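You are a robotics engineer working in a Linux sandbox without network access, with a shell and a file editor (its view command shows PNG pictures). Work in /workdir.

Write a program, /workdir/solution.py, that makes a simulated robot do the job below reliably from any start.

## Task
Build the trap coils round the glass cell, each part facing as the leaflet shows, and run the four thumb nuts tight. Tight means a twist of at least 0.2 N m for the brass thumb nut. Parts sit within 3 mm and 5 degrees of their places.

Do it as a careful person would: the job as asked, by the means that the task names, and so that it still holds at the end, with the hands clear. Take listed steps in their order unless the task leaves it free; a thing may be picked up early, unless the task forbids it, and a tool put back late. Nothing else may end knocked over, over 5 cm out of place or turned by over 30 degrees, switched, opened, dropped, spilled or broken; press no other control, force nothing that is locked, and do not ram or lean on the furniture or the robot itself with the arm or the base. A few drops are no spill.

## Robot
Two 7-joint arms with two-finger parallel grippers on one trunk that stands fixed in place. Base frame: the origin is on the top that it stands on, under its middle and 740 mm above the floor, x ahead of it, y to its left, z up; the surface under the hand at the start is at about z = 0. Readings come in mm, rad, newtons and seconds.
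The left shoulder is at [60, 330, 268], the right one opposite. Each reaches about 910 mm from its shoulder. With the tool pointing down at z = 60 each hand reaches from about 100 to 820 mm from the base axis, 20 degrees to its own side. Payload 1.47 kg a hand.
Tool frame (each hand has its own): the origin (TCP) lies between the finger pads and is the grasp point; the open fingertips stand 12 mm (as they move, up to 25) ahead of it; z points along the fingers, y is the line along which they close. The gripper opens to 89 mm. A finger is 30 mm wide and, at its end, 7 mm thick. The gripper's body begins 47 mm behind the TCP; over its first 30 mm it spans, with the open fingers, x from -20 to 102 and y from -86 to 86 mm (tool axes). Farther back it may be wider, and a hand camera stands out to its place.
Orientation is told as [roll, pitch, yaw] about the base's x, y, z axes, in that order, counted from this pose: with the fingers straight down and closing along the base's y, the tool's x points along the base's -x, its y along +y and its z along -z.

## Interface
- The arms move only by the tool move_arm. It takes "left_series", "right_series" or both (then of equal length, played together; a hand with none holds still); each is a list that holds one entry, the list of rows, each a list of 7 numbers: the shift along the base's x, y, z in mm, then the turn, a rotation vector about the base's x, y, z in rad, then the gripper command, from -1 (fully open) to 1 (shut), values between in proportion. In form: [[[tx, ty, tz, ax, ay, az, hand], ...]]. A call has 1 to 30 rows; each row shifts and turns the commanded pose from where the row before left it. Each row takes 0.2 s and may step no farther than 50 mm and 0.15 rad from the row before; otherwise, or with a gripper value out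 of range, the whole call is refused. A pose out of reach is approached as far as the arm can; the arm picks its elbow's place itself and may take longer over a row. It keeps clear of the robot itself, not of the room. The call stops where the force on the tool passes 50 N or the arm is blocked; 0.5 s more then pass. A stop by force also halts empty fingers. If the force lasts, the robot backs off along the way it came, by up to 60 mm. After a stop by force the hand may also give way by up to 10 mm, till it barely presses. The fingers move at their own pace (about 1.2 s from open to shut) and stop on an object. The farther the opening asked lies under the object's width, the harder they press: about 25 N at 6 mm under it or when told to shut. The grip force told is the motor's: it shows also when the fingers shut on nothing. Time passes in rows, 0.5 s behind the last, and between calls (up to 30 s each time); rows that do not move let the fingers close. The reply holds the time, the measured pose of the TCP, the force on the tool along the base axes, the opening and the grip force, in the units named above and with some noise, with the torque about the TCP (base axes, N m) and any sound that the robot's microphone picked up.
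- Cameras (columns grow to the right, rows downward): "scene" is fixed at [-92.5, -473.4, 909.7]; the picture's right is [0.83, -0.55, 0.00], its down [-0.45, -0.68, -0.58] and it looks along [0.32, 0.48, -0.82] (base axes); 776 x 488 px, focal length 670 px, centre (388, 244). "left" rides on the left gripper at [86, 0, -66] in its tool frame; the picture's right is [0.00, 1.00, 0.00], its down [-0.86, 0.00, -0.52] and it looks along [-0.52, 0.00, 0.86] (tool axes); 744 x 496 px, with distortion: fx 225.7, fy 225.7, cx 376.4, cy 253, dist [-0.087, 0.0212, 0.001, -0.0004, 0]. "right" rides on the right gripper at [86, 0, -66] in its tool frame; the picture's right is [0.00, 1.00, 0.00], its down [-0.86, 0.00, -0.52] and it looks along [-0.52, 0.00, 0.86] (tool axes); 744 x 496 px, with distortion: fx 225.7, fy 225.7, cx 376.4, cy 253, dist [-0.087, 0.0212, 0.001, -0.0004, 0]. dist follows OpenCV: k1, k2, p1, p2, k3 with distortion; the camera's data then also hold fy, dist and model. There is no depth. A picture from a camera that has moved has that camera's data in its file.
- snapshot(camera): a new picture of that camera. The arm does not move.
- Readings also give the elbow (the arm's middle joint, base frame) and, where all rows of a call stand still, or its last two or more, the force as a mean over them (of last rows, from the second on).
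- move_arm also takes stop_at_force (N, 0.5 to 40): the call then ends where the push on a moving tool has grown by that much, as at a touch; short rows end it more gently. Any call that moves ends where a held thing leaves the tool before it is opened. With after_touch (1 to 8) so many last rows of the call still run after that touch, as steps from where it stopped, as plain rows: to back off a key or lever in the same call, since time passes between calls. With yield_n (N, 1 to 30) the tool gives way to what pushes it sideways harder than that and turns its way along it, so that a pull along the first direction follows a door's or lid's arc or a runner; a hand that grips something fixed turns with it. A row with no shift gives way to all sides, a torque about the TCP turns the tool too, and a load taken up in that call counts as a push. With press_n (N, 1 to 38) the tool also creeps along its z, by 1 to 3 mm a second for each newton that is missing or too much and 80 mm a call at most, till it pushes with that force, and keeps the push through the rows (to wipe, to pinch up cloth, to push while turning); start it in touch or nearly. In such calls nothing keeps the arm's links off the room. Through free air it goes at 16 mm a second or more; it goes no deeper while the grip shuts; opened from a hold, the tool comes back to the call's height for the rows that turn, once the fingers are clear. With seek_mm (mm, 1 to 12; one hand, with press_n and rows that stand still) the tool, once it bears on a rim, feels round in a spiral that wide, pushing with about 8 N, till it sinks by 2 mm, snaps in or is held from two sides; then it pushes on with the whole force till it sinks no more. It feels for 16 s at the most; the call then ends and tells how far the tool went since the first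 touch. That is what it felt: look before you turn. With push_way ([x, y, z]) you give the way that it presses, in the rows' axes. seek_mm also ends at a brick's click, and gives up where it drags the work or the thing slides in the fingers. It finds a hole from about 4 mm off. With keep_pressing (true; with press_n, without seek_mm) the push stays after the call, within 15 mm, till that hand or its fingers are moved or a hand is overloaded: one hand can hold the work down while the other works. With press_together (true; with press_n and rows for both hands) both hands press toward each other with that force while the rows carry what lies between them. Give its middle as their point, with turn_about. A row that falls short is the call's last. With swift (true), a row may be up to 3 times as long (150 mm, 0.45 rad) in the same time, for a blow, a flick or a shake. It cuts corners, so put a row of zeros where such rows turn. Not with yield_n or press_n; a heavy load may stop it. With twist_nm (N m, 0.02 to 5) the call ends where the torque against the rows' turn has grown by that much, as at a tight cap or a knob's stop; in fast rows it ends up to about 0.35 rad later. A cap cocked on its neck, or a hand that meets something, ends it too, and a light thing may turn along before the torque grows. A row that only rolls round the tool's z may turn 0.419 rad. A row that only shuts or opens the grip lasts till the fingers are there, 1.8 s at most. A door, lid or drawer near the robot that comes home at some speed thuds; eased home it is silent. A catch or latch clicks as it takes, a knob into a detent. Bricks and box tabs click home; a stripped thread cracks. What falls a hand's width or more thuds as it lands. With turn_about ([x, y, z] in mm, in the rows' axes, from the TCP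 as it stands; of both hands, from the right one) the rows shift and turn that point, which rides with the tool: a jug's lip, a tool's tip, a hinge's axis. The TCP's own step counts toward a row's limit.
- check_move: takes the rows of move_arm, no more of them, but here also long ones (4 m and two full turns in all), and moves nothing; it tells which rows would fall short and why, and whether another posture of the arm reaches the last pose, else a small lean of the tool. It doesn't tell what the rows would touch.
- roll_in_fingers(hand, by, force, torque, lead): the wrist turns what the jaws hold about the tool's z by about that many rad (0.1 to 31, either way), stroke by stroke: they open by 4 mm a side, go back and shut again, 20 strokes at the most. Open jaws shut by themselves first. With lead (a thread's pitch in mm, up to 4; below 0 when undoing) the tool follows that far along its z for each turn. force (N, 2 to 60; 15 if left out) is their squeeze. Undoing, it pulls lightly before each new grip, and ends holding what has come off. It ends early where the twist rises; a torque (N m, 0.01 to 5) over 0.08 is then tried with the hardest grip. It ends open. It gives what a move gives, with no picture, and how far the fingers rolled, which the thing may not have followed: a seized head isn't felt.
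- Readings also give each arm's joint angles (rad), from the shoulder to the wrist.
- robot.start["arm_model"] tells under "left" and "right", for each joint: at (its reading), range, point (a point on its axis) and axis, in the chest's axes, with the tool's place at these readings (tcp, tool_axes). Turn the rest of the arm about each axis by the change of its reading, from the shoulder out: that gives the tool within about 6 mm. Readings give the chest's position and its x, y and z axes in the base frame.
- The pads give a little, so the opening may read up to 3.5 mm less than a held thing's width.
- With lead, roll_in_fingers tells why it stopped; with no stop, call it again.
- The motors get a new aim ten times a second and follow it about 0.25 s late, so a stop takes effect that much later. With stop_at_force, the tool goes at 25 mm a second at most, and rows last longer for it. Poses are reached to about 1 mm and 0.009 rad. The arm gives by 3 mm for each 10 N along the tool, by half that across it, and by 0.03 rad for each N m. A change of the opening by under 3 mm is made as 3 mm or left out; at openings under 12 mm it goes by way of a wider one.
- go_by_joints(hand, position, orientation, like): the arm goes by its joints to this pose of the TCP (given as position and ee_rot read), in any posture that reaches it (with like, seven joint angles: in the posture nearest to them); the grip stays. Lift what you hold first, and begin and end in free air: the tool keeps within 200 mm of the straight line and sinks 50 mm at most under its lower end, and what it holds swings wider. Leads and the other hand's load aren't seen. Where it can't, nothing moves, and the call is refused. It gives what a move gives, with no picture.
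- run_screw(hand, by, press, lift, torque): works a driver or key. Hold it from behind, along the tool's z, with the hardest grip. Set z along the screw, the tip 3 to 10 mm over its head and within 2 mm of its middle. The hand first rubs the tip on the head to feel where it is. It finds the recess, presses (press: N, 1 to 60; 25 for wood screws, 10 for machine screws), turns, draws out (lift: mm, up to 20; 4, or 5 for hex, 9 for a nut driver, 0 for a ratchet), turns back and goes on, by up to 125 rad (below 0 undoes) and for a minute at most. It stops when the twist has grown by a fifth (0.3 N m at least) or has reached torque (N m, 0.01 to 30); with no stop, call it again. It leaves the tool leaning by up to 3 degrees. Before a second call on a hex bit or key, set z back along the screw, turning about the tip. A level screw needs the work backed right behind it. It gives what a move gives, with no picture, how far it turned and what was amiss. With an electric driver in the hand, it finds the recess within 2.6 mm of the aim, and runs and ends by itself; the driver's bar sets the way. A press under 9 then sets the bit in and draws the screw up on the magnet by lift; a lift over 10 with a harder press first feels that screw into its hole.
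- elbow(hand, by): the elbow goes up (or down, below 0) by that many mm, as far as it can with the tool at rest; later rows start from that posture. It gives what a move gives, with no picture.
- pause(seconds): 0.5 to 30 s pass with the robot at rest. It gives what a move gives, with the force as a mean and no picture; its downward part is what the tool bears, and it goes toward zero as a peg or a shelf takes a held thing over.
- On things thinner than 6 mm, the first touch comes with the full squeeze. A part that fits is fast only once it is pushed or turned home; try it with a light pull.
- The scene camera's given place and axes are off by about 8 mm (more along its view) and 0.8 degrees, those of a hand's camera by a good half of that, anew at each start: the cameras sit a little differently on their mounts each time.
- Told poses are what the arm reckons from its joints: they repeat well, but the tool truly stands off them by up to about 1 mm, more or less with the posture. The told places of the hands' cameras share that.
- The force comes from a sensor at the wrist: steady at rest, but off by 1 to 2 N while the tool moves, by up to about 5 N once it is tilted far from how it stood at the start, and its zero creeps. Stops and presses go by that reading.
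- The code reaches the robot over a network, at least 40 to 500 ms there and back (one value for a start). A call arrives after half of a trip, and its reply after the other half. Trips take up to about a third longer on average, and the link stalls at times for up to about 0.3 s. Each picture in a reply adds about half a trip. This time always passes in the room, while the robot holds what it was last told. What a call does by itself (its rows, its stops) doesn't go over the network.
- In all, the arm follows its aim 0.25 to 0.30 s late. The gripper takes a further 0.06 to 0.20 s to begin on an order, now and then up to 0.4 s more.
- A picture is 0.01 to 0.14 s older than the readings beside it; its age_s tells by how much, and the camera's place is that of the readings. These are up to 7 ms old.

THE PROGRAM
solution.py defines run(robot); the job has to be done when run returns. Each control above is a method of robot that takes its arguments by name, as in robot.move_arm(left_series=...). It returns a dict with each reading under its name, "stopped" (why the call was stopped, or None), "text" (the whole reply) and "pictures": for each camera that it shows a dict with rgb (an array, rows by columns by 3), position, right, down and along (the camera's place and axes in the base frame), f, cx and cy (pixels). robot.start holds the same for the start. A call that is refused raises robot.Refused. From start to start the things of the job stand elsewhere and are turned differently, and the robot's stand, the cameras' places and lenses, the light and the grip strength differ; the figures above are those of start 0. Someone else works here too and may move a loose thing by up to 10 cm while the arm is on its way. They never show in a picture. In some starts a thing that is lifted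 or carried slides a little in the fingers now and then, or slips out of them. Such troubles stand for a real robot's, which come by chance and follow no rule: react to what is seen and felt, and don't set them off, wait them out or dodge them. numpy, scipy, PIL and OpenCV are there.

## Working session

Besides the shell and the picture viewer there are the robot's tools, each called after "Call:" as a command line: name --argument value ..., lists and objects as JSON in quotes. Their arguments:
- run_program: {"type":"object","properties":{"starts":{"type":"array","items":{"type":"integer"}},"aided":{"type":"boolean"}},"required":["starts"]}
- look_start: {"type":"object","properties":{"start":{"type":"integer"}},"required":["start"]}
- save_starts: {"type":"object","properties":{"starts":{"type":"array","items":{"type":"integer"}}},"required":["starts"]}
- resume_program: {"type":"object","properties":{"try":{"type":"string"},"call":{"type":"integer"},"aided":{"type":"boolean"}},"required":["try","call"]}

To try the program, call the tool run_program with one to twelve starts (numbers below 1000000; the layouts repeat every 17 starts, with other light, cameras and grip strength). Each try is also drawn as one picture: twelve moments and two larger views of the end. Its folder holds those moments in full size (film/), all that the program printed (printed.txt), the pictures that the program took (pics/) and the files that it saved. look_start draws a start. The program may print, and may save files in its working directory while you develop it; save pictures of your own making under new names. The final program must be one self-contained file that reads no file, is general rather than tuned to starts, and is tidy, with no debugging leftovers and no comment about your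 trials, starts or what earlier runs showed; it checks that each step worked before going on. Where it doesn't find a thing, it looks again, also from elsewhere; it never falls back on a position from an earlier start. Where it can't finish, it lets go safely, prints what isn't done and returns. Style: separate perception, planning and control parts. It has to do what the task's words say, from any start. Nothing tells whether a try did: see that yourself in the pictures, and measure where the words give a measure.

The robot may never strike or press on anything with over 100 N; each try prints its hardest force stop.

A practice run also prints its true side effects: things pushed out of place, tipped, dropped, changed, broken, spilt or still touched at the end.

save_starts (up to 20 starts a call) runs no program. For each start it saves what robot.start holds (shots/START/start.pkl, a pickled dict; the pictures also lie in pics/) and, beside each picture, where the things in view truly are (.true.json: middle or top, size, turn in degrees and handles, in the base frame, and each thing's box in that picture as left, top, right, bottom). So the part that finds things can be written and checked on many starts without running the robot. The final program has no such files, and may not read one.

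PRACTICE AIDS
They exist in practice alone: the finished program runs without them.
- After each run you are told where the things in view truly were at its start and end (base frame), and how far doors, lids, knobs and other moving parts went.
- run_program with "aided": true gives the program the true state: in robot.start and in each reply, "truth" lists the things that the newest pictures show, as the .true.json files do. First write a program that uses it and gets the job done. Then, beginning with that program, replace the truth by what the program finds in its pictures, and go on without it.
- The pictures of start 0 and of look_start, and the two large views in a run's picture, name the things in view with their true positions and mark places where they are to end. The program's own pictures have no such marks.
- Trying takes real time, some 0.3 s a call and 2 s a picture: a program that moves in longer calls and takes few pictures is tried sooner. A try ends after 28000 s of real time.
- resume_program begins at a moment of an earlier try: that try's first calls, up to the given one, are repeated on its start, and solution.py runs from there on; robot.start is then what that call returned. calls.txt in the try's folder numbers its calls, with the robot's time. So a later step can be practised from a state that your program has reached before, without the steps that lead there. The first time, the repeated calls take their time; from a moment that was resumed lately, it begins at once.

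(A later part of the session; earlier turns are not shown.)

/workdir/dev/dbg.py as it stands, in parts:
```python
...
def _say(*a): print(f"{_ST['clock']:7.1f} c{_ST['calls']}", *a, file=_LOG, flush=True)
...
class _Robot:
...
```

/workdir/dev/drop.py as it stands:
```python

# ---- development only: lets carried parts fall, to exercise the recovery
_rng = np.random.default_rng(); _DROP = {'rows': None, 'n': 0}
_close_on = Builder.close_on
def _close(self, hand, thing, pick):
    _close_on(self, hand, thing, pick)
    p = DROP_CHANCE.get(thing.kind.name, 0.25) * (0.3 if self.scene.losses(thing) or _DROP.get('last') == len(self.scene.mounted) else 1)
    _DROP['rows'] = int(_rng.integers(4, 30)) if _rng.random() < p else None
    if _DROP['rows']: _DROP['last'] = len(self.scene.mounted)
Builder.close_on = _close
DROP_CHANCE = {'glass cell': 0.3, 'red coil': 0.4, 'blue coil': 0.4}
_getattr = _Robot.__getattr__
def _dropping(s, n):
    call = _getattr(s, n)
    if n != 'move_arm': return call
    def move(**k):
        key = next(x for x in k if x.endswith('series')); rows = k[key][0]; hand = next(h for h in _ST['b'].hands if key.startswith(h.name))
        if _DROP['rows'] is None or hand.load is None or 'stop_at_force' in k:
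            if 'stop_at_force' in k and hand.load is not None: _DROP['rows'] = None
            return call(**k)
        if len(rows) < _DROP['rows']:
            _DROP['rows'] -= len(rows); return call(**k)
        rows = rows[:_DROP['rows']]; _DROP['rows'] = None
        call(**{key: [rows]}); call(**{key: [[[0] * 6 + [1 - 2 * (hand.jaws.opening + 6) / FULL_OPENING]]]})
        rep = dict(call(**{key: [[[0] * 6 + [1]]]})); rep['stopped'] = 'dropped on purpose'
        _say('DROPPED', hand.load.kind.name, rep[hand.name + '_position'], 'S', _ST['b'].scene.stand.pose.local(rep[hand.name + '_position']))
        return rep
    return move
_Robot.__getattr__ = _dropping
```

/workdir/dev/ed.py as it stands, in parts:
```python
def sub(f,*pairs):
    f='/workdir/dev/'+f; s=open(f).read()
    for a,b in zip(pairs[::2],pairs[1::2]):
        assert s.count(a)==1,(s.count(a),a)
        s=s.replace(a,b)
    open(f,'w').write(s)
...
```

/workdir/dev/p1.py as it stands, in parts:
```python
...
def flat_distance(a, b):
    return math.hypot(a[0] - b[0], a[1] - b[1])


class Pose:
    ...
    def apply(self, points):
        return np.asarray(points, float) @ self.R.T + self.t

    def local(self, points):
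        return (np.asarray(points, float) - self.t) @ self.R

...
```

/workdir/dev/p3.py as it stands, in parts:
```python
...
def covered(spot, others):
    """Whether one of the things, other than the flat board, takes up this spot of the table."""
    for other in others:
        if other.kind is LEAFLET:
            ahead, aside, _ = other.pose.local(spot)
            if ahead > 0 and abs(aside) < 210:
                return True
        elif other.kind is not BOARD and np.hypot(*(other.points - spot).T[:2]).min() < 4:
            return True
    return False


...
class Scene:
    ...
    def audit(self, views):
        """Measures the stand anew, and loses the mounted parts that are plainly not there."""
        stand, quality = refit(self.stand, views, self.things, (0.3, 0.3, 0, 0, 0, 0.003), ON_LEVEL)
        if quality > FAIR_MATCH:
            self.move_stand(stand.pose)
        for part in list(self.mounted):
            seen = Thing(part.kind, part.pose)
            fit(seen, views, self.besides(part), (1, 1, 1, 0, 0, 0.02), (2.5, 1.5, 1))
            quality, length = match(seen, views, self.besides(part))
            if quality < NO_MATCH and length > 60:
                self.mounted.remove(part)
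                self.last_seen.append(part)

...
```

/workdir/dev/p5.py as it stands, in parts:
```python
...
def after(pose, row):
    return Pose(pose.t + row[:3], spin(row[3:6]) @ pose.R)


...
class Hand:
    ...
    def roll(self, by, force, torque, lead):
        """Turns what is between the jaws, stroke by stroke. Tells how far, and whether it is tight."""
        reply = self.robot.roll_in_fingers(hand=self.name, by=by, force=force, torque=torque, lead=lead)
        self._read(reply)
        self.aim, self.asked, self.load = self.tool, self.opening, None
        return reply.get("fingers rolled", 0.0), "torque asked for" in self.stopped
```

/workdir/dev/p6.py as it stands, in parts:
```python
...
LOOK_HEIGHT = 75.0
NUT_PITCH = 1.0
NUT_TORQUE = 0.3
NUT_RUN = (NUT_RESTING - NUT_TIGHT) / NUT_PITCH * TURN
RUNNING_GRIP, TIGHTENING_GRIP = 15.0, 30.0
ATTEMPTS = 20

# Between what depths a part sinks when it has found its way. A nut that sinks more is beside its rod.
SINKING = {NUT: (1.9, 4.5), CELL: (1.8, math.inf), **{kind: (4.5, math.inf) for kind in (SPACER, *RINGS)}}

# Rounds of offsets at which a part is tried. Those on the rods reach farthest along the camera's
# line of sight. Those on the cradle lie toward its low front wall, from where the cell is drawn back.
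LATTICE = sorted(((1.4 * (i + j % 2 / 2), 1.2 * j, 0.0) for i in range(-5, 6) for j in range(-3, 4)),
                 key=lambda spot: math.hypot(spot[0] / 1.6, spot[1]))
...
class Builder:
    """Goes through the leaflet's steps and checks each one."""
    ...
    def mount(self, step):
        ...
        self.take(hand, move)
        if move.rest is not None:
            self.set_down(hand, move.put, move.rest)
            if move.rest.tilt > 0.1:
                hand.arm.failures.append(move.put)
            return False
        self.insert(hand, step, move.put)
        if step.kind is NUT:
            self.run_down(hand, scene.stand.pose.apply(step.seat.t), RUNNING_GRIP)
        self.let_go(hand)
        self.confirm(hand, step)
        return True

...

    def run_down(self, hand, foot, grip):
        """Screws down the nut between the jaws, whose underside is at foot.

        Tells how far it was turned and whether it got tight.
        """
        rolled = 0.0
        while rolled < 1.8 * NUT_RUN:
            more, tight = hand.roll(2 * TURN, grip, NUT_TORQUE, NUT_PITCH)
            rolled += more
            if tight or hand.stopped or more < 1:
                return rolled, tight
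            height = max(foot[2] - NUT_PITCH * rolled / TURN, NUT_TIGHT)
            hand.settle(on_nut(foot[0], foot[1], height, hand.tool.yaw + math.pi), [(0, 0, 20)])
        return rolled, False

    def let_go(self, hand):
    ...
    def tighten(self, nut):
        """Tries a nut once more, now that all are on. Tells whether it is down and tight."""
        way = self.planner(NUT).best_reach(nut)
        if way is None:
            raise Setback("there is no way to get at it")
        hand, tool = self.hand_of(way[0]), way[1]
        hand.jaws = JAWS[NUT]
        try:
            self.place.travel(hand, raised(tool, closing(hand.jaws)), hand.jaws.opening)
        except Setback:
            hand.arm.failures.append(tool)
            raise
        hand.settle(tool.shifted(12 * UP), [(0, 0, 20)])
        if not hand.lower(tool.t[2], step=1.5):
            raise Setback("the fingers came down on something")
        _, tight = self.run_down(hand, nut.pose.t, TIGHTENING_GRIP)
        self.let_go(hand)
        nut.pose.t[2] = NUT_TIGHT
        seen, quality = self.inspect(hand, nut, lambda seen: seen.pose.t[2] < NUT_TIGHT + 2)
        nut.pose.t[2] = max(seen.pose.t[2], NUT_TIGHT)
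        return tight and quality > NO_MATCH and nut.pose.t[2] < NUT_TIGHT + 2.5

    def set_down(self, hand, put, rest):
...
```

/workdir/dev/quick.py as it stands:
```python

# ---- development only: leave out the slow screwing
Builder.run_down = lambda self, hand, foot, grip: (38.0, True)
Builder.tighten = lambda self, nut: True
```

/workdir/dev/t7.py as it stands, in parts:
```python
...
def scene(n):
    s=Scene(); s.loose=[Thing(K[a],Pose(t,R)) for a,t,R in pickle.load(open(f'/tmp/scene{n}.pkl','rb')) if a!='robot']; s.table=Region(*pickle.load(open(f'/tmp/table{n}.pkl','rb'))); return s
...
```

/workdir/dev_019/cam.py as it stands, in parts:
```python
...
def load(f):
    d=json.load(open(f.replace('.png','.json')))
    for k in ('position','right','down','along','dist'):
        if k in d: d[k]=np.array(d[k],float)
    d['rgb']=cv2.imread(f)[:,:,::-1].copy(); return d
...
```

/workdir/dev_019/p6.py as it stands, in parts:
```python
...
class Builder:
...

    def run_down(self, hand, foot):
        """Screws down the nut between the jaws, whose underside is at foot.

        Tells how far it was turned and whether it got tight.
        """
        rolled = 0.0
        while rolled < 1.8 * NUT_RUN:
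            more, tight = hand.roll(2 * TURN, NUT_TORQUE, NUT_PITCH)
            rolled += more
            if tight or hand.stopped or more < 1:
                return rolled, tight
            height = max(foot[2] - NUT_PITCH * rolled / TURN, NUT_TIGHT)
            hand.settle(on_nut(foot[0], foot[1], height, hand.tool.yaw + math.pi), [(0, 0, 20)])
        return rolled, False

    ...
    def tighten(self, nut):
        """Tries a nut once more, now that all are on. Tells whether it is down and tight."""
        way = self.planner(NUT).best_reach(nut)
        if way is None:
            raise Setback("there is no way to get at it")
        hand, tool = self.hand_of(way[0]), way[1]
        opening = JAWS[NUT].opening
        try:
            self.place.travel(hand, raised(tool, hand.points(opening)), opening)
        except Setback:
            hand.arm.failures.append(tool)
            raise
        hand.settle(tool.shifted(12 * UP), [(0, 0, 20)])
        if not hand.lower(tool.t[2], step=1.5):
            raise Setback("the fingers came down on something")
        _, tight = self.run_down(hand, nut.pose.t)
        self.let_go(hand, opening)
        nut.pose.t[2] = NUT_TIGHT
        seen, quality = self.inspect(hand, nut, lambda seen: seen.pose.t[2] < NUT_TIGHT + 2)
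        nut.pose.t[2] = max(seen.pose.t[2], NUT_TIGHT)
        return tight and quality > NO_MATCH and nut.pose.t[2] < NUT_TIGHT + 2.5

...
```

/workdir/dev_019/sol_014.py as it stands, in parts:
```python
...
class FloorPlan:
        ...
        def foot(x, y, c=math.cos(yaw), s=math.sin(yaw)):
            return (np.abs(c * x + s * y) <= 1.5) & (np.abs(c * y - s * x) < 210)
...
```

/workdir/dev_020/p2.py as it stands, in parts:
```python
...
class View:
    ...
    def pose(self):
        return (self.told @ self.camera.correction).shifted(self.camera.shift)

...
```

```bash
cd /workdir
python3 - <<'E'
exec(open('/workdir/dev/ed.py').read())
import os; os.chdir('/workdir/dev')
s=open('p6.py').read()
s=s.replace("""NUT_PITCH = 1.0
NUT_TORQUE = 0.3
NUT_RUN = (NUT_RESTING - NUT_TIGHT) / NUT_PITCH * TURN
RUNNING_GRIP, TIGHTENING_GRIP = 15.0, 30.0
ATTEMPTS = 20
""","""ATTEMPTS = 20

# A nut has to take the first twist. The second is a margin, which a weak grip may not give.
TIGHT_TWIST, FINAL_TWIST = 0.25, 0.3
RUNNING_GRIP, FINAL_GRIP = 15.0, 30.0
NUT_PITCH = 1.0
NUT_RUN = (NUT_RESTING - NUT_TIGHT) / NUT_PITCH * TURN
""")
s=s.replace("self.run_down(hand, scene.stand.pose.apply(step.seat.t), RUNNING_GRIP)","self.run_down(hand, scene.stand.pose.apply(step.seat.t))")
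s=s.replace('''    def run_down(self, hand, foot, grip):
        """Screws down the nut between the jaws, whose underside is at foot.

        Tells how far it was turned and whether it got tight.
        """
''','''    def run_down(self, hand, foot):
        """Screws down the nut between the jaws, whose underside is at foot. Tells whether it got tight."""
''')
s=s.replace("hand.roll(2 * TURN, grip, NUT_TORQUE, NUT_PITCH)","hand.roll(2 * TURN, RUNNING_GRIP, TIGHT_TWIST, NUT_PITCH)")
s=s.replace("                return rolled, tight\n","                return tight\n").replace("        return rolled, False\n","        return False\n")
s=s.replace("""        _, tight = self.run_down(hand, nut.pose.t, TIGHTENING_GRIP)
""","""        tight = self.run_down(hand, nut.pose.t)
        hand.roll(1.5, FINAL_GRIP, FINAL_TWIST, NUT_PITCH)
""")
open('p6.py','w').write(s)
s=open('p3.py').read()
s=s.replace('''        """Measures the stand anew, and loses the mounted parts that are plainly not there."""''','''        """Measures the stand anew, and loses the uppermost parts on it that are plainly not there."""''')
s=s.replace("""        for part in list(self.mounted):
""","""        cover = max((part.pose.t[2] for part in self.mounted if part.kind in RINGS), default=0)
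        for part in [part for part in self.mounted if part.kind is CELL or part.pose.t[2] >= cover]:
""")
open('p3.py','w').write(s)
open('quick.py','w').write('''
# ---- development only: leave out the slow screwing
Builder.run_down = lambda self, hand, foot: True
Builder.tighten = lambda self, nut: True
''')
open('drop.py','w').write('''
# ---- development only: lets carried parts fall, to exercise the recovery
_rng = np.random.default_rng(); _DROP = {'rows': None, 'n': 0, 'done': set()}
DROP_CHANCE = {'glass cell': 0.2, 'red coil': 0.3, 'blue coil': 0.3, 'copper plate': 0.25, 'spacer': 0.12, 'thumb nut': 0.12}
_close_on = Builder.close_on
def _close(self, hand, thing, pick):
    _close_on(self, hand, thing, pick)
    _DROP['rows'] = None
    if len(self.scene.mounted) not in _DROP['done'] and _rng.random() < DROP_CHANCE[thing.kind.name]:
        _DROP['rows'] = 'stand' if _rng.random() < 0.7 else int(_rng.integers(4, 25))
    _DROP['done'].add(len(self.scene.mounted))
Builder.close_on = _close
_getattr = _Robot.__getattr__
def _dropping(s, n):
    call = _getattr(s, n)
    if n != 'move_arm': return call
    def move(**k):
        key = next(x for x in k if x.endswith('series')); rows = k[key][0]; hand = next(h for h in _ST['b'].hands if key.startswith(h.name))
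        if _DROP['rows'] is None or hand.load is None or 'stop_at_force' in k:
            if 'stop_at_force' in k and hand.load is not None: _DROP['rows'] = None
            return call(**k)
        if _DROP['rows'] == 'stand':
            stand = _ST['b'].scene.stand.pose; poses = [hand.aim]
            for row in rows: poses.append(after(poses[-1], np.array(row)))
            near = [i for i, p in enumerate(poses) if i and flat_distance((p @ hand.load.pose).t, stand.t) < 120]
            if not near or len(rows) < 3: return call(**k)
            count = int(_rng.choice(near))
        elif len(rows) < _DROP['rows']:
            _DROP['rows'] -= len(rows); return call(**k)
        else: count = _DROP['rows']
        rows = rows[:count]; _DROP['rows'] = None
        call(**{key: [rows]}); call(**{key: [[[0] * 6 + [1 - 2 * (hand.jaws.opening + 6) / FULL_OPENING]]]})
        call(**{key: [[[0, 0, 25, 0, 0, 0, 1 - 2 * (hand.jaws.opening + 6) / FULL_OPENING]] * 2]})
        rep = dict(call(**{key: [[[0] * 6 + [1]]]})); rep['stopped'] = 'dropped on purpose'
        _say('DROPPED', hand.load.kind.name, rep[hand.name + '_position'], 'S', _ST['b'].scene.stand.pose.local(rep[hand.name + '_position']))
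        return rep
    return move
_Robot.__getattr__ = _dropping
''')
E
grep -n "grip\b\|_GRIP\|TWIST" dev/p6.py | head -20; sh dev/build.sh dbg.py quick.py drop.py
```

```text
174:# A nut has to take the first twist. The second is a margin, which a weak grip may not give.
175:TIGHT_TWIST, FINAL_TWIST = 0.25, 0.3
176:RUNNING_GRIP, FINAL_GRIP = 15.0, 30.0
352:        self.check_grip(hand)
386:            hand.grip(0.0)
388:                hand.grip(hand.jaws.opening)
402:    def check_grip(self, hand):
412:            self.check_grip(hand)
418:        self.check_grip(hand)
458:        self.check_grip(hand)
460:        self.check_grip(hand)
507:                self.check_grip(hand)
514:            more, tight = hand.roll(2 * TURN, RUNNING_GRIP, TIGHT_TWIST, NUT_PITCH)
523:        hand.grip(hand.jaws.opening)
570:        hand.roll(1.5, FINAL_GRIP, FINAL_TWIST, NUT_PITCH)
587:        self.check_grip(hand)
600:        self.check_grip(hand)
609:            self.check_grip(hand)
2444 ../solution.py
```

Call:
run_program --starts '[55,56,57,58,59,60,61,62,63,64]' --aided true

```text
start 55: the program ran to its end; ended at 1248 s after 453 calls; force stops 0; side effects: none; picture: runs/025_start55/film.png
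truly, at the start (base frame, mm): coil stand middle [385.0, 97.0, 57.0], turned -90.0 degrees; copper cooling plate middle [228.0, 279.0, 4.0], turned 11.0 degrees; red coil middle [276.0, -92.0, 10.0], turned -75.0 degrees; glass vacuum cell middle [248.0, 458.0, 22.0], turned 83.0 degrees; blue coil middle [430.0, -77.0, 10.0], turned -134.0 degrees; copper cooling plate middle [405.0, 345.0, 4.0], turned -92.0 degrees; black spacer middle [399.0, -294.0, 37.0], turned -158.0 degrees; black spacer middle [184.0, -172.0, 29.0], turned -98.0 degrees; black spacer middle [250.0, -334.0, 29.0], turned -23.0 degrees; black spacer middle [448.0, -351.0, 29.0], turned 1.0 degrees; brass thumb nut middle [185.0, 74.0, 8.0], turned -90.0 degrees; brass thumb nut middle [415.0, -225.0, 16.0], turned -13.0 degrees; brass thumb nut middle [128.0, -227.0, 8.0], turned -53.0 degrees; brass thumb nut middle [238.0, -203.0, 8.0], turned -78.0 degrees; peg board middle [390.0, -243.0, 12.0], turned -94.0 degrees; coil leaflet middle [619.0, 90.0, 133.0], turned -90.0 degrees
truly, at the end (base frame, mm): coil stand middle [385.0, 97.0, 57.0], turned -90.0 degrees; copper cooling plate middle [228.0, 279.0, 4.0], turned 11.0 degrees; red coil middle [364.0, 92.0, 39.0], turned -89.0 degrees; glass vacuum cell middle [428.0, 195.0, 15.0], turned 19.0 degrees; blue coil middle [430.0, -77.0, 10.0], turned -134.0 degrees; copper cooling plate middle [364.0, 102.0, 25.0], turned -89.0 degrees; black spacer middle [399.0, -294.0, 37.0], turned -158.0 degrees; black spacer middle [184.0, -172.0, 29.0], turned -98.0 degrees; black spacer middle [250.0, -334.0, 29.0], turned -23.0 degrees; black spacer middle [448.0, -351.0, 29.0], turned 1.0 degrees; brass thumb nut middle [185.0, 74.0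, 8.0], turned -90.0 degrees; brass thumb nut middle [415.0, -225.0, 16.0], turned -13.0 degrees; brass thumb nut middle [128.0, -227.0, 8.0], turned -53.0 degrees; brass thumb nut middle [238.0, -203.0, 8.0], turned -78.0 degrees; splitter cube middle [239.0, -832.0, 45.0], turned -90.0 degrees; mirror mount middle [171.0, -832.0, 49.0], turned -90.0 degrees
262 Glass cell: it slipped out of the fingers.
1240 Not finished, since all attempts with a glass cell failed. Not done: mounting a glass cell, mounting a spacer, mounting a spacer, mounting a spacer, mounting a spacer, mounting a blue coil, mounting a copper plate, mounting a thumb nut, mounting a thumb nut, mounting a thumb nut, mounting a thumb nut, making sure that 4 of the nuts are tight.

start 56: the program ran to its end; ended at 5247 s after 2503 calls; force stops 0; side effects: tc nut2 on the floor; picture: runs/025_start56/film.png
truly, at the start (base frame, mm): coil stand middle [321.0, -72.0, 57.0], turned -174.0 degrees; copper cooling plate middle [142.0, -18.0, 4.0], turned 58.0 degrees; red coil middle [292.0, -291.0, 10.0], turned -89.0 degrees; glass vacuum cell middle [430.0, 190.0, 22.0], turned 35.0 degrees; blue coil middle [435.0, -276.0, 10.0], turned -63.0 degrees; copper cooling plate middle [313.0, 130.0, 4.0], turned -91.0 degrees; black spacer middle [502.0, -375.0, 29.0], turned 147.0 degrees; black spacer middle [167.0, -492.0, 29.0], turned 139.0 degrees; black spacer middle [245.0, -491.0, 37.0], turned -11.0 degrees; black spacer middle [178.0, -237.0, 29.0], turned 103.0 degrees; brass thumb nut middle [378.0, -529.0, 8.0], turned -85.0 degrees; brass thumb nut middle [136.0, -432.0, 8.0], turned 48.0 degrees; brass thumb nut middle [399.0, -382.0, 9.0], turned -97.0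 degrees; brass thumb nut middle [552.0, -421.0, 8.0], turned -157.0 degrees; coil leaflet middle [619.0, -110.0, 133.0], turned -90.0 degrees; peg board middle [340.0, -445.0, 12.0], turned -90.0 degrees
truly, at the end (base frame, mm): coil stand middle [321.0, -72.0, 57.0], turned -174.0 degrees; copper cooling plate middle [325.0, -50.0, 101.0], turned -174.0 degrees; red coil middle [314.0, -51.0, 39.0], turned -174.0 degrees; glass vacuum cell middle [322.0, -90.0, 70.0], turned -174.0 degrees; blue coil middle [315.0, -51.0, 88.0], turned -174.0 degrees; copper cooling plate middle [325.0, -52.0, 25.0], turned -174.0 degrees; black spacer middle [362.0, -86.0, 63.0], turned 154.0 degrees; black spacer middle [283.0, -95.0, 63.0], turned 119.0 degrees; black spacer middle [275.0, -16.0, 63.0], turned 24.0 degrees; black spacer middle [355.0, -7.0, 63.0], turned 110.0 degrees; brass thumb nut middle [362.0, -87.0, 118.0], turned 42.0 degrees; brass thumb nut middle [354.0, -7.0, 118.0], turned 62.0 degrees; brass thumb nut middle [275.0, -15.0, 118.0], turned -89.0 degrees; peg board middle [340.0, -445.0, 12.0], turned -90.0 degrees; scrap tray middle [275.0, 820.0, 13.0], turned -90.0 degrees
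436 Spacer: it slipped out of the fingers.
729 Copper plate: it slipped out of the fingers.
1157 Thumb nut: it slipped out of the fingers.
1381 Thumb nut: it slipped out of the fingers.
1687 Thumb nut: none is to be seen.
1874 Thumb nut: none is to be seen.
2059 Thumb nut: none is to be seen.
2245 Thumb nut: none is to be seen.
2433 Thumb nut: none is to be seen.
2622 Thumb nut: none is to be seen.
2810 Thumb nut: none is to be seen.
2998 Thumb nut: none is to be seen.
3183 Thumb nut: none is to be seen.
3370 Thumb nut: none is to be seen.
3556 Thumb nut: none is to be seen.
3742 Thumb nut: none is to be seen.
3843 One view is left out: the right hand was stopped on its way.
3925 Thumb nut: none is to be seen.
4113 Thumb nut: none is to be seen.
4301 Thumb nut: none is to be seen.
4487 Thumb nut: none is to be seen.
4673 Thumb nut: none is to be seen.
4862 Thumb nut: none is to be seen.
4923 One view is left out: the left hand was stopped on its way.
5046 Thumb nut: none is to be seen.
5232 Thumb nut: none is to be seen.
5232 Not finished, since all attempts with a thumb nut failed. Not done: mounting a thumb nut, making sure that 4 of the nuts are tight.

start 57: the program ran to its end; ended at 1332 s after 781 calls; force stops 0; side effects: none; picture: runs/025_start57/film.png
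truly, at the start (base frame, mm): coil stand middle [333.0, 114.0, 57.0], turned -85.0 degrees; copper cooling plate middle [239.0, 319.0, 4.0], turned -53.0 degrees; red coil middle [219.0, -85.0, 10.0], turned 11.0 degrees; glass vacuum cell middle [369.0, 473.0, 22.0], turned 87.0 degrees; blue coil middle [368.0, -65.0, 10.0], turned -88.0 degrees; copper cooling plate middle [418.0, 300.0, 4.0], turned 33.0 degrees; black spacer middle [514.0, -201.0, 29.0], turned 21.0 degrees; black spacer middle [120.0, -159.0, 29.0], turned -179.0 degrees; black spacer middle [382.0, -162.0, 29.0], turned 142.0 degrees; black spacer middle [477.0, 59.0, 29.0], turned -10.0 degrees; brass thumb nut middle [453.0, -243.0, 11.0], turned -33.0 degrees; brass thumb nut middle [170.0, 134.0, 8.0], turned -129.0 degrees; brass thumb nut middle [195.0, -290.0, 8.0], turned 28.0 degrees; brass thumb nut middle [443.0, -166.0, 8.0], turned 136.0 degrees; coil leaflet middle [619.0, 90.0, 133.0], turned -90.0 degrees; peg board middle [340.0, -245.0, 12.0], turned -90.0 degrees
truly, at the end (base frame, mm): coil stand middle [334.0, 113.0, 57.0], turned -85.0 degrees; copper cooling plate middle [313.0, 118.0, 101.0], turned -85.0 degrees; red coil middle [313.0, 107.0, 39.0], turned -85.0 degrees; glass vacuum cell middle [352.0, 115.0, 70.0], turned -85.0 degrees; blue coil middle [314.0, 107.0, 88.0], turned -85.0 degrees; copper cooling plate middle [313.0, 118.0, 25.0], turned -85.0 degrees; black spacer middle [276.0, 69.0, 63.0], turned 71.0 degrees; black spacer middle [356.0, 76.0, 63.0], turned -158.0 degrees; black spacer middle [270.0, 148.0, 63.0], turned -152.0 degrees; black spacer middle [349.0, 155.0, 63.0], turned 40.0 degrees; brass thumb nut middle [269.0, 148.0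, 118.0], turned 45.0 degrees; brass thumb nut middle [276.0, 68.0, 118.0], turned -138.0 degrees; brass thumb nut middle [356.0, 75.0, 118.0], turned -9.0 degrees; brass thumb nut middle [349.0, 155.0, 118.0], turned 127.0 degrees; splitter cube middle [239.0, -832.0, 45.0], turned -90.0 degrees; mirror mount middle [171.0, -832.0, 49.0], turned -90.0 degrees
205 Red coil: it slipped out of the fingers.
444 Spacer: it doesn't go on.
660 Copper plate: it slipped out of the fingers.
919 Thumb nut: it slipped out of the fingers.
1031 Thumb nut: there is no way to take it.
1111 Thumb nut: it has shifted in the fingers.
1142 Thumb nut: things are no longer where they were.
1324 The trap coils are built and the four thumb nuts are tight.

start 58: the program ran to its end; ended at 1164 s after 673 calls; force stops 0; side effects: none; picture: runs/025_start58/film.png
truly, at the start (base frame, mm): coil stand middle [276.0, 140.0, 57.0], turned -90.0 degrees; copper cooling plate middle [342.0, 314.0, 4.0], turned 29.0 degrees; red coil middle [217.0, -9.0, 10.0], turned -96.0 degrees; glass vacuum cell middle [125.0, 200.0, 22.0], turned 168.0 degrees; blue coil middle [364.0, -17.0, 10.0], turned 172.0 degrees; copper cooling plate middle [234.0, 481.0, 4.0], turned 125.0 degrees; black spacer middle [350.0, -189.0, 37.0], turned -94.0 degrees; black spacer middle [418.0, -295.0, 29.0], turned 59.0 degrees; black spacer middle [471.0, -126.0, 29.0], turned -149.0 degrees; black spacer middle [251.0, -167.0, 37.0], turned -141.0 degrees; brass thumb nut middle [407.0, 145.0, 8.0], turned 174.0 degrees; brass thumb nut middle [249.0, -102.0, 8.0], turned -15.0 degrees; brass thumb nut middle [322.0, -115.0, 8.0], turned 46.0 degrees; brass thumb nut middle [533.0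, -150.0, 8.0], turned -68.0 degrees; coil leaflet middle [556.0, 171.0, 133.0], turned -90.0 degrees; peg board middle [290.0, -195.0, 12.0], turned -90.0 degrees
truly, at the end (base frame, mm): coil stand middle [276.0, 140.0, 57.0], turned -90.0 degrees; copper cooling plate middle [255.0, 146.0, 25.0], turned -90.0 degrees; red coil middle [255.0, 135.0, 39.0], turned -90.0 degrees; glass vacuum cell middle [294.0, 140.0, 70.0], turned -90.0 degrees; blue coil middle [255.0, 136.0, 88.0], turned -90.0 degrees; copper cooling plate middle [256.0, 147.0, 101.0], turned -90.0 degrees; black spacer middle [295.0, 181.0, 63.0], turned -33.0 degrees; black spacer middle [295.0, 100.0, 63.0], turned 134.0 degrees; black spacer middle [215.0, 101.0, 63.0], turned -105.0 degrees; black spacer middle [215.0, 181.0, 63.0], turned -112.0 degrees; brass thumb nut middle [215.0, 180.0, 118.0], turned 87.0 degrees; brass thumb nut middle [215.0, 100.0, 118.0], turned 0.0 degrees; brass thumb nut middle [295.0, 180.0, 118.0], turned 105.0 degrees; brass thumb nut middle [295.0, 100.0, 118.0], turned -23.0 degrees; splitter cube middle [189.0, -782.0, 45.0], turned -90.0 degrees; mirror mount middle [121.0, -782.0, 49.0], turned -90.0 degrees
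230 Copper plate: the fingers didn't close on it.
354 Glass cell: things are no longer where they were.
764 Copper plate: it slipped out of the fingers.
1156 The trap coils are built and the four thumb nuts are tight.

start 59: the program ran to its end; ended at 1443 s after 751 calls; force stops 0; side effects: none; picture: runs/025_start59/film.png
truly, at the start (base frame, mm): coil stand middle [326.0, -110.0, 57.0], turned -90.0 degrees; red coil middle [263.0, -263.0, 10.0], turned -86.0 degrees; glass vacuum cell middle [331.0, 335.0, 22.0], turned 132.0 degrees; blue coil middle [405.0, -275.0, 10.0], turned 98.0 degrees; copper cooling plate middle [381.0, 82.0, 4.0], turned 56.0 degrees; black spacer middle [275.0, -360.0, 29.0], turned -79.0 degrees; black spacer middle [594.0, -375.0, 29.0], turned 108.0 degrees; black spacer middle [158.0, -496.0, 29.0], turned -162.0 degrees; black spacer middle [483.0, -177.0, 29.0], turned 84.0 degrees; brass thumb nut middle [388.0, -378.0, 8.0], turned -89.0 degrees; brass thumb nut middle [296.0, -434.0, 16.0], turned 52.0 degrees; brass thumb nut middle [169.0, -220.0, 8.0], turned 1.0 degrees; peg board middle [352.0, -475.0, 12.0], turned -104.0 degrees; coil leaflet middle [619.0, -110.0, 133.0], turned -90.0 degrees
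truly, at the end (base frame, mm): coil stand middle [326.0, -110.0, 57.0], turned -90.0 degrees; copper cooling plate middle [305.0, -104.0, 25.0], turned -90.0 degrees; red coil middle [306.0, -114.0, 39.0], turned -90.0 degrees; glass vacuum cell middle [345.0, -109.0, 70.0], turned -90.0 degrees; blue coil middle [305.0, -114.0, 88.0], turned -90.0 degrees; copper cooling plate middle [305.0, -103.0, 101.0], turned -90.0 degrees; black spacer middle [266.0, -149.0, 63.0], turned -23.0 degrees; black spacer middle [265.0, -69.0, 63.0], turned -51.0 degrees; black spacer middle [346.0, -150.0, 63.0], turned -64.0 degrees; black spacer middle [345.0, -69.0, 63.0], turned 113.0 degrees; brass thumb nut middle [345.0, -70.0, 118.0], turned -29.0 degrees; brass thumb nut middle [265.0, -150.0, 118.0], turned 126.0 degrees; brass thumb nut middle [265.0, -70.0, 118.0], turned 1.0 degrees; brass thumb nut middle [345.0, -150.0, 118.0], turned 82.0 degrees; peg board middle [352.0, -475.0, 12.0], turned -104.0 degrees; scrap tray middle [275.0, 820.0, 13.0], turned -90.0 degrees
215 Red coil: it slipped out of the fingers.
336 Glass cell: it slipped out of the fingers.
470 Glass cell: the left hand was stopped on its way.
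760 Spacer: it slipped out of the fingers.
1166 Thumb nut: it slipped out of the fingers.
1434 The trap coils are built and the four thumb nuts are tight.

start 60: the program ran to its end; ended at 1604 s after 515 calls; force stops 0; side effects: none; picture: runs/025_start60/film.png
truly, at the start (base frame, mm): coil stand middle [389.0, 89.0, 57.0], turned -57.0 degrees; copper cooling plate middle [155.0, 227.0, 4.0], turned 7.0 degrees; red coil middle [134.0, 5.0, 10.0], turned -169.0 degrees; glass vacuum cell middle [241.0, 453.0, 22.0], turned 98.0 degrees; blue coil middle [397.0, -110.0, 10.0], turned -27.0 degrees; copper cooling plate middle [420.0, 302.0, 4.0], turned -78.0 degrees; black spacer middle [400.0, -233.0, 37.0], turned -167.0 degrees; black spacer middle [156.0, -312.0, 29.0], turned 71.0 degrees; black spacer middle [506.0, -218.0, 29.0], turned -51.0 degrees; black spacer middle [290.0, -361.0, 29.0], turned -92.0 degrees; brass thumb nut middle [91.0, -163.0, 8.0], turned -21.0 degrees; brass thumb nut middle [331.0, -332.0, 8.0], turned 168.0 degrees; brass thumb nut middle [566.0, -261.0, 8.0], turned -5.0 degrees; brass thumb nut middle [442.0, -387.0, 8.0], turned 67.0 degrees; peg board middle [340.0, -245.0, 12.0], turned -90.0 degrees; coil leaflet middle [617.0, 116.0, 133.0], turned -90.0 degrees
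truly, at the end (base frame, mm): coil stand middle [389.0, 88.0, 57.0], turned -57.0 degrees; copper cooling plate middle [155.0, 227.0, 4.0], turned 7.0 degrees; red coil middle [374.0, 73.0, 39.0], turned -58.0 degrees; glass vacuum cell middle [466.0, 159.0, 29.0], turned -172.0 degrees; blue coil middle [397.0, -110.0, 10.0], turned -27.0 degrees; copper cooling plate middle [368.0, 82.0, 25.0], turned -57.0 degrees; black spacer middle [400.0, -233.0, 37.0], turned -167.0 degrees; black spacer middle [156.0, -312.0, 29.0], turned 71.0 degrees; black spacer middle [506.0, -218.0, 29.0], turned -51.0 degrees; black spacer middle [290.0, -361.0, 29.0], turned -92.0 degrees; brass thumb nut middle [91.0, -163.0, 8.0], turned -21.0 degrees; brass thumb nut middle [331.0, -332.0, 8.0], turned 168.0 degrees; brass thumb nut middle [566.0, -261.0, 8.0], turned -5.0 degrees; brass thumb nut middle [442.0, -387.0, 8.0], turned 67.0 degrees; splitter cube middle [239.0, -832.0, 45.0], turned -90.0 degrees; mirror mount middle [171.0, -832.0, 49.0], turned -90.0 degrees
140 Copper plate: it slipped out of the fingers.
367 Glass cell: it slipped out of the fingers.
1599 Not finished, since all attempts with a glass cell failed. Not done: mounting a glass cell, mounting a spacer, mounting a spacer, mounting a spacer, mounting a spacer, mounting a blue coil, mounting a copper plate, mounting a thumb nut, mounting a thumb nut, mounting a thumb nut, mounting a thumb nut, making sure that 4 of the nuts are tight.

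start 61: the program ran to its end; ended at 1021 s after 593 calls; force stops 0; side effects: none; picture: runs/025_start61/film.png
truly, at the start (base frame, mm): coil stand middle [345.0, -18.0, 57.0], turned -106.0 degrees; copper cooling plate middle [279.0, 200.0, 4.0], turned -2.0 degrees; red coil middle [274.0, -211.0, 10.0], turned -102.0 degrees; glass vacuum cell middle [120.0, 74.0, 22.0], turned -1.0 degrees; blue coil middle [419.0, -188.0, 10.0], turned -88.0 degrees; copper cooling plate middle [435.0, 214.0, 4.0], turned -75.0 degrees; black spacer middle [433.0, -341.0, 37.0], turned 75.0 degrees; black spacer middle [132.0, -405.0, 29.0], turned 54.0 degrees; black spacer middle [464.0, -459.0, 29.0], turned 46.0 degrees; black spacer middle [59.0, -110.0, 29.0], turned -52.0 degrees; brass thumb nut middle [327.0, -502.0, 8.0], turned 168.0 degrees; brass thumb nut middle [597.0, -278.0, 8.0], turned -6.0 degrees; brass thumb nut middle [496.0, -364.0, 8.0], turned -100.0 degrees; brass thumb nut middle [410.0, -461.0, 8.0], turned 106.0 degrees; coil leaflet middle [619.0, -10.0, 133.0], turned -90.0 degrees; peg board middle [340.0, -345.0, 12.0], turned -90.0 degrees
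truly, at the end (base frame, mm): coil stand middle [345.0, -18.0, 57.0], turned -106.0 degrees; copper cooling plate middle [327.0, -7.0, 101.0], turned -105.0 degrees; red coil middle [323.0, -17.0, 39.0], turned -105.0 degrees; glass vacuum cell middle [363.0, -23.0, 70.0], turned -106.0 degrees; blue coil middle [324.0, -17.0, 88.0], turned -106.0 degrees; copper cooling plate middle [327.0, -7.0, 25.0], turned -106.0 degrees; black spacer middle [276.0, -41.0, 63.0], turned 104.0 degrees; black spacer middle [353.0, -62.0, 63.0], turned 175.0 degrees; black spacer middle [374.0, 15.0, 63.0], turned 138.0 degrees; brass thumb nut middle [276.0, -41.0, 118.0], turned -103.0 degrees; brass thumb nut middle [297.0, 36.0, 118.0], turned 161.0 degrees; brass thumb nut middle [353.0, -62.0, 118.0], turned -106.0 degrees; brass thumb nut middle [374.0, 15.0, 118.0], turned 166.0 degrees; peg board middle [340.0, -345.0, 12.0], turned -90.0 degrees
336 Spacer: it slipped out of the fingers.
704 Thumb nut: it slipped out of the fingers.
794 Thumb nut: it slipped out of the fingers.
1013 The trap coils are built and the four thumb nuts are tight.

start 62: the program ran to its end; ended at 2865 s after 1556 calls; force stops 0; side effects: none; picture: runs/025_start62/film.png
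truly, at the start (base frame, mm): coil stand middle [359.0, 90.0, 57.0], turned -76.0 degrees; copper cooling plate middle [70.0, 153.0, 4.0], turned -43.0 degrees; red coil middle [183.0, -78.0, 10.0], turned 14.0 degrees; glass vacuum cell middle [227.0, 350.0, 22.0], turned 168.0 degrees; blue coil middle [343.0, -104.0, 10.0], turned -111.0 degrees; copper cooling plate middle [464.0, 401.0, 4.0], turned -125.0 degrees; black spacer middle [185.0, -170.0, 29.0], turned -28.0 degrees; black spacer middle [600.0, -178.0, 29.0], turned 31.0 degrees; black spacer middle [565.0, -315.0, 29.0], turned 37.0 degrees; black spacer middle [485.0, -66.0, 29.0], turned -98.0 degrees; brass thumb nut middle [469.0, -139.0, 8.0], turned 78.0 degrees; brass thumb nut middle [434.0, -359.0, 8.0], turned 75.0 degrees; brass thumb nut middle [265.0, -372.0, 8.0], turned 65.0 degrees; brass thumb nut middle [283.0, -240.0, 16.0], turned 96.0 degrees; coil leaflet middle [619.0, 90.0, 133.0], turned -90.0 degrees; peg board middle [340.0, -245.0, 12.0], turned -90.0 degrees
truly, at the end (base frame, mm): coil stand middle [359.0, 89.0, 57.0], turned -75.0 degrees; copper cooling plate middle [337.0, 89.0, 101.0], turned -76.0 degrees; red coil middle [339.0, 79.0, 39.0], turned -75.0 degrees; glass vacuum cell middle [377.0, 93.0, 70.0], turned -75.0 degrees; blue coil middle [340.0, 79.0, 88.0], turned -75.0 degrees; copper cooling plate middle [336.0, 89.0, 25.0], turned -75.0 degrees; black spacer middle [289.0, 111.0, 63.0], turned 47.0 degrees; black spacer middle [388.0, 55.0, 63.0], turned -118.0 degrees; black spacer middle [311.0, 35.0, 63.0], turned 57.0 degrees; black spacer middle [367.0, 132.0, 63.0], turned -114.0 degrees; brass thumb nut middle [387.0, 55.0, 118.0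], turned 69.0 degrees; brass thumb nut middle [310.0, 35.0, 118.0], turned 135.0 degrees; brass thumb nut middle [367.0, 132.0, 118.0], turned 137.0 degrees; brass thumb nut middle [290.0, 112.0, 118.0], turned 66.0 degrees; splitter cube middle [239.0, -832.0, 45.0], turned -90.0 degrees; mirror mount middle [171.0, -832.0, 49.0], turned -90.0 degrees
486 Copper plate: it doesn't sit right.
982 Red coil: it doesn't sit right.
1461 Glass cell: it doesn't go on.
1907 Blue coil: it slipped out of the fingers.
2106 Copper plate: the fingers came down on something.
2287 Thumb nut: it slipped out of the fingers.
2437 Thumb nut: it slipped out of the fingers.
2602 Thumb nut: the left hand was stopped on its way.
2646 Thumb nut: it is out of reach.
2688 Thumb nut: things are no longer where they were.
2699 One view is left out: the left hand was stopped on its way.
2737 Thumb nut: it has shifted in the fingers.
2846 One view is left out: the right hand was stopped on its way.
2847 One view is left out: the right hand was stopped on its way.
2857 The trap coils are built and the four thumb nuts are tight.

start 63: the program ran to its end; ended at 1039 s after 636 calls; force stops 0; side effects: none; picture: runs/025_start63/film.png
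truly, at the start (base frame, mm): coil stand middle [362.0, 108.0, 57.0], turned -178.0 degrees; copper cooling plate middle [157.0, 195.0, 4.0], turned -89.0 degrees; red coil middle [240.0, -71.0, 10.0], turned 91.0 degrees; glass vacuum cell middle [202.0, 404.0, 22.0], turned 20.0 degrees; blue coil middle [187.0, 54.0, 10.0], turned 6.0 degrees; copper cooling plate middle [406.0, 423.0, 4.0], turned 119.0 degrees; black spacer middle [345.0, -328.0, 29.0], turned -148.0 degrees; black spacer middle [459.0, -355.0, 29.0], turned 35.0 degrees; black spacer middle [376.0, -37.0, 29.0], turned 102.0 degrees; black spacer middle [218.0, -302.0, 29.0], turned -128.0 degrees; brass thumb nut middle [562.0, -217.0, 8.0], turned -3.0 degrees; brass thumb nut middle [309.0, -380.0, 8.0], turned 150.0 degrees; brass thumb nut middle [293.0, -162.0, 11.0], turned 145.0 degrees; brass thumb nut middle [344.0, -174.0, 16.0], turned 92.0 degrees; coil leaflet middle [614.0, 50.0, 133.0], turned -90.0 degrees; peg board middle [372.0, -217.0, 12.0], turned -87.0 degrees
truly, at the end (base frame, mm): coil stand middle [362.0, 108.0, 57.0], turned -177.0 degrees; copper cooling plate middle [368.0, 130.0, 101.0], turned -177.0 degrees; red coil middle [357.0, 129.0, 39.0], turned -177.0 degrees; glass vacuum cell middle [363.0, 89.0, 70.0], turned -176.0 degrees; blue coil middle [358.0, 129.0, 88.0], turned -178.0 degrees; copper cooling plate middle [368.0, 130.0, 25.0], turned -178.0 degrees; black spacer middle [404.0, 90.0, 63.0], turned -137.0 degrees; black spacer middle [321.0, 167.0, 63.0], turned 131.0 degrees; black spacer middle [324.0, 87.0, 63.0], turned -141.0 degrees; brass thumb nut middle [400.0, 170.0, 118.0], turned 149.0 degrees; brass thumb nut middle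 [320.0, 167.0, 118.0], turned -133.0 degrees; brass thumb nut middle [323.0, 87.0, 118.0], turned -178.0 degrees; brass thumb nut middle [403.0, 90.0, 118.0], turned 141.0 degrees; splitter cube middle [239.0, -832.0, 45.0], turned -90.0 degrees; mirror mount middle [171.0, -832.0, 49.0], turned -90.0 degrees; peg board middle [372.0, -217.0, 12.0], turned -87.0 degrees
485 Blue coil: it slipped out of the fingers.
632 Copper plate: it slipped out of the fingers.
692 Copper plate: things are no longer where they were.
820 Thumb nut: it slipped out of the fingers.
1032 The trap coils are built and the four thumb nuts are tight.

start 64: the program ran to its end; ended at 1416 s after 815 calls; force stops 0; side effects: none; picture: runs/025_start64/film.png
truly, at the start (base frame, mm): coil stand middle [413.0, 90.0, 57.0], turned 166.0 degrees; copper cooling plate middle [219.0, 198.0, 4.0], turned -20.0 degrees; red coil middle [275.0, -89.0, 10.0], turned -90.0 degrees; glass vacuum cell middle [393.0, 408.0, 22.0], turned 44.0 degrees; blue coil middle [419.0, -108.0, 10.0], turned -19.0 degrees; copper cooling plate middle [370.0, 279.0, 4.0], turned 173.0 degrees; black spacer middle [204.0, -252.0, 29.0], turned 29.0 degrees; black spacer middle [252.0, -313.0, 37.0], turned 24.0 degrees; black spacer middle [487.0, -293.0, 7.0], turned 85.0 degrees; black spacer middle [331.0, -239.0, 37.0], turned -27.0 degrees; brass thumb nut middle [187.0, 51.0, 8.0], turned 113.0 degrees; brass thumb nut middle [321.0, -277.0, 16.0], turned 99.0 degrees; brass thumb nut middle [270.0, -243.0, 16.0], turned -137.0 degrees; peg board middle [352.0, -281.0, 12.0], turned -89.0 degrees; coil leaflet middle [619.0, 90.0, 133.0], turned -90.0 degrees
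truly, at the end (base frame, mm): coil stand middle [413.0, 90.0, 57.0], turned 166.0 degrees; copper cooling plate middle [424.0, 109.0, 101.0], turned 166.0 degrees; red coil middle [415.0, 111.0, 39.0], turned 166.0 degrees; glass vacuum cell middle [408.0, 72.0, 70.0], turned 166.0 degrees; blue coil middle [414.0, 111.0, 88.0], turned 166.0 degrees; copper cooling plate middle [425.0, 109.0, 25.0], turned 166.0 degrees; black spacer middle [389.0, 159.0, 63.0], turned -60.0 degrees; black spacer middle [447.0, 61.0, 63.0], turned 115.0 degrees; black spacer middle [466.0, 139.0, 63.0], turned -97.0 degrees; black spacer middle [369.0, 81.0, 63.0], turned 109.0 degrees; brass thumb nut middle [389.0, 159.0, 118.0], turned 136.0 degrees; brass thumb nut middle [370.0, 81.0, 118.0], turned -155.0 degrees; brass thumb nut middle [466.0, 140.0, 118.0], turned 70.0 degrees; brass thumb nut middle [447.0, 62.0, 118.0], turned -90.0 degrees; peg board middle [352.0, -281.0, 12.0], turned -89.0 degrees; splitter cube middle [239.0, -832.0, 45.0], turned -90.0 degrees
177 Red coil: it slipped out of the fingers.
341 Spacer: it slipped out of the fingers.
592 Spacer: there is no way to take it.
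609 Spacer: there is no way to take it.
658 Spacer: there is no way to take it.
708 Spacer: there is no way to take it.
724 Spacer: there is no way to take it.
744 Spacer: there is no way to take it.
787 Spacer: there is no way to take it.
802 Spacer: there is no way to take it.
821 Spacer: there is no way to take it.
839 Spacer: there is no way to take it.
862 Spacer: there is no way to take it.
1016 Copper plate: the fingers didn't close on it.
1064 Copper plate: it slipped out of the fingers.
1159 Thumb nut: it slipped out of the fingers.
1409 The trap coils are built and the four thumb nuts are tight.
```

```bash
cd /workdir; cat > /tmp/lg.sh <<'E'
#!/bin/sh
# lg.sh run start from to
grep -E "MOVE|DROPPED|PRINT|SEARCH|DRAG|LAID|AUDIT|ODD|CHECK|REFUSED" /workdir/runs/$1_start$2/log.txt | awk -v a=${3:-0} -v b=${4:-99999} '$1>=a && $1<=b' | sed -E 's/; the commanded pose.*//; s/array//g' | tr -s ' ' | cut -c1-${5:-190}
E
chmod +x /tmp/lg.sh; /tmp/lg.sh 025 55 250 560; echo; /tmp/lg.sh 025 60 350 620; echo;  /tmp/lg.sh 025 56 1360 1700
```

```text
 259.6 c135 ODD move_arm None {'heard': 'thud'}
 262.5 c137 DROPPED glass cell [436.1, 227.8, 219.2] S [-129.3 73.49 219.2 ]
 262.5 c137 PRINT Glass cell: it slipped out of the fingers.
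 276.8 c146 SEARCH [27, 28, 29] MISSING [] glass cell [459. 199. 15.] t90
 276.8 c146 MOVE none
 276.8 c146 DRAG glass cell [459.48 198.8 14.86] (1, ([459.45, 200.17, 54. ]), 0, ([-35. , 60.62, 0. ]))
 343.5 c163 SEARCH [30, 31, 32] MISSING [] glass cell [460. 199. 15.] t90
 343.5 c163 MOVE none
 343.5 c163 DRAG glass cell [459.63 199.18 14.93] (1, ([459.65, 200.63, 54.07]), 0, ([-35. , 60.62, 0. ]))
 386.1 c180 SEARCH [33, 34, 35] MISSING [] glass cell [460. 199. 15.] t90
 386.1 c180 MOVE none
 386.1 c180 DRAG glass cell [459.67 199.49 14.88] (-1, ([459.65, 200.93, 54.02]), 0, ([-35. , 60.62, 0. ]))
 470.0 c200 SEARCH [36, 37, 38] MISSING [] glass cell [460. 200. 15.] t90
 470.0 c200 MOVE none
 470.0 c200 DRAG glass cell [459.92 200.27 14.96] (1, ([459.95, 201.63, 54.11]), 0, ([-35. , 60.62, 0. ]))
 515.8 c217 SEARCH [39, 40, 41] MISSING [] glass cell [460. 200. 15.] t90
 515.8 c217 MOVE none
 515.8 c217 DRAG glass cell [459.89 200.35 15.13] (-1, ([460.43, 199.01, 54.28]), 0, ([-35. , 60.62, 0. ]))

 366.7 c200 DROPPED glass cell [434.1, 172.3, 219.6] S [-47.1 104.39 219.6 ]
 366.7 c200 PRINT Glass cell: it slipped out of the fingers.
 377.9 c209 SEARCH [40, 41, 42] MISSING [] glass cell [478. 205. 20.] t90
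 377.9 c209 MOVE none
 377.9 c209 DRAG glass cell [478.23 204.73 19.94] (1, ([475.74, 204.77, 60.07]), 0, ([-35. , 60.62, 0. ]))
 439.9 c226 SEARCH [43, 44, 45] MISSING [] glass cell [478. 205. 20.] t91
 439.9 c226 MOVE none
 439.9 c226 DRAG glass cell [477.92 204.87 20.06] (1, ([475.67, 204.83, 60.22]), 0, ([-35. , 60.62, 0. ]))
 501.9 c243 SEARCH [46, 47, 48] MISSING [] glass cell [478. 205. 20.] t90
 501.9 c243 MOVE none
 501.9 c243 DRAG glass cell [478.36 204.96 19.98] (-1, ([476.04, 204.96, 60.13]), 0, ([-35. , 60.62, 0. ]))
 557.6 c252 ODD move_arm None {'right hand out of reach, approached as far as the arm can': 'row 1 (row 1: the arm is stretched; short by 10.0 mm and 0.0 rad)'}
 580.0 c263 SEARCH [49, 50, 51] MISSING [] glass cell [478. 205. 20.] t91
 580.0 c263 MOVE none
 580.0 c263 DRAG glass cell [478.23 204.64 20.25] (1, ([476.17, 204.46, 60.44]), 0, ([-35. , 60.62, 0. ]))

 1381.4 c737 ODD move_arm stopped in row 5 (right hand): the held thing left the tool
 1381.4 c737 PRINT Thumb nut: it slipped out of the fingers.
 1398.8 c747 SEARCH [112, 113, 114] MISSING ['thumb nut'] thumb nut [ 133. -430. 10.] t38
 1398.8 c748 CHECK ["row 11, 12, 13, 14, 15, 16, 17, 18 (row 11: the arm would meet the robot's body; short by 21.0 mm and 0.07 rad; another posture of the arm reaches the"]
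 1398.8 c749 MOVE thumb nut [ 132.67 -430.49 10.42] arm -1 relay [ 330. -300. 0.] t0 from t38 w25.2 roll-0.31 lean 21 45 twist 5.5 4.8 D133
 1444.1 c769 MOVE thumb nut [ 329.96 -299.82 7.5 ] arm -1 seat from t0 w25.2 roll0.00 lean 0 0 twist 3.0 3.2 D196
 1513.0 c815 SEARCH [120, 121, 122] MISSING ['thumb nut'] 
 1603.4 c853 SEARCH [123, 124, 125, 126, 127, 128, 129, 130, 131, 132, 133, 134] MISSING ['thumb nut'] 
 1686.8 c891 SEARCH [135, 136, 137, 138, 139, 140, 141, 142, 143, 144, 145, 146] MISSING ['thumb nut'] 
 1686.8 c891 PRINT Thumb nut: none is to be seen.
```

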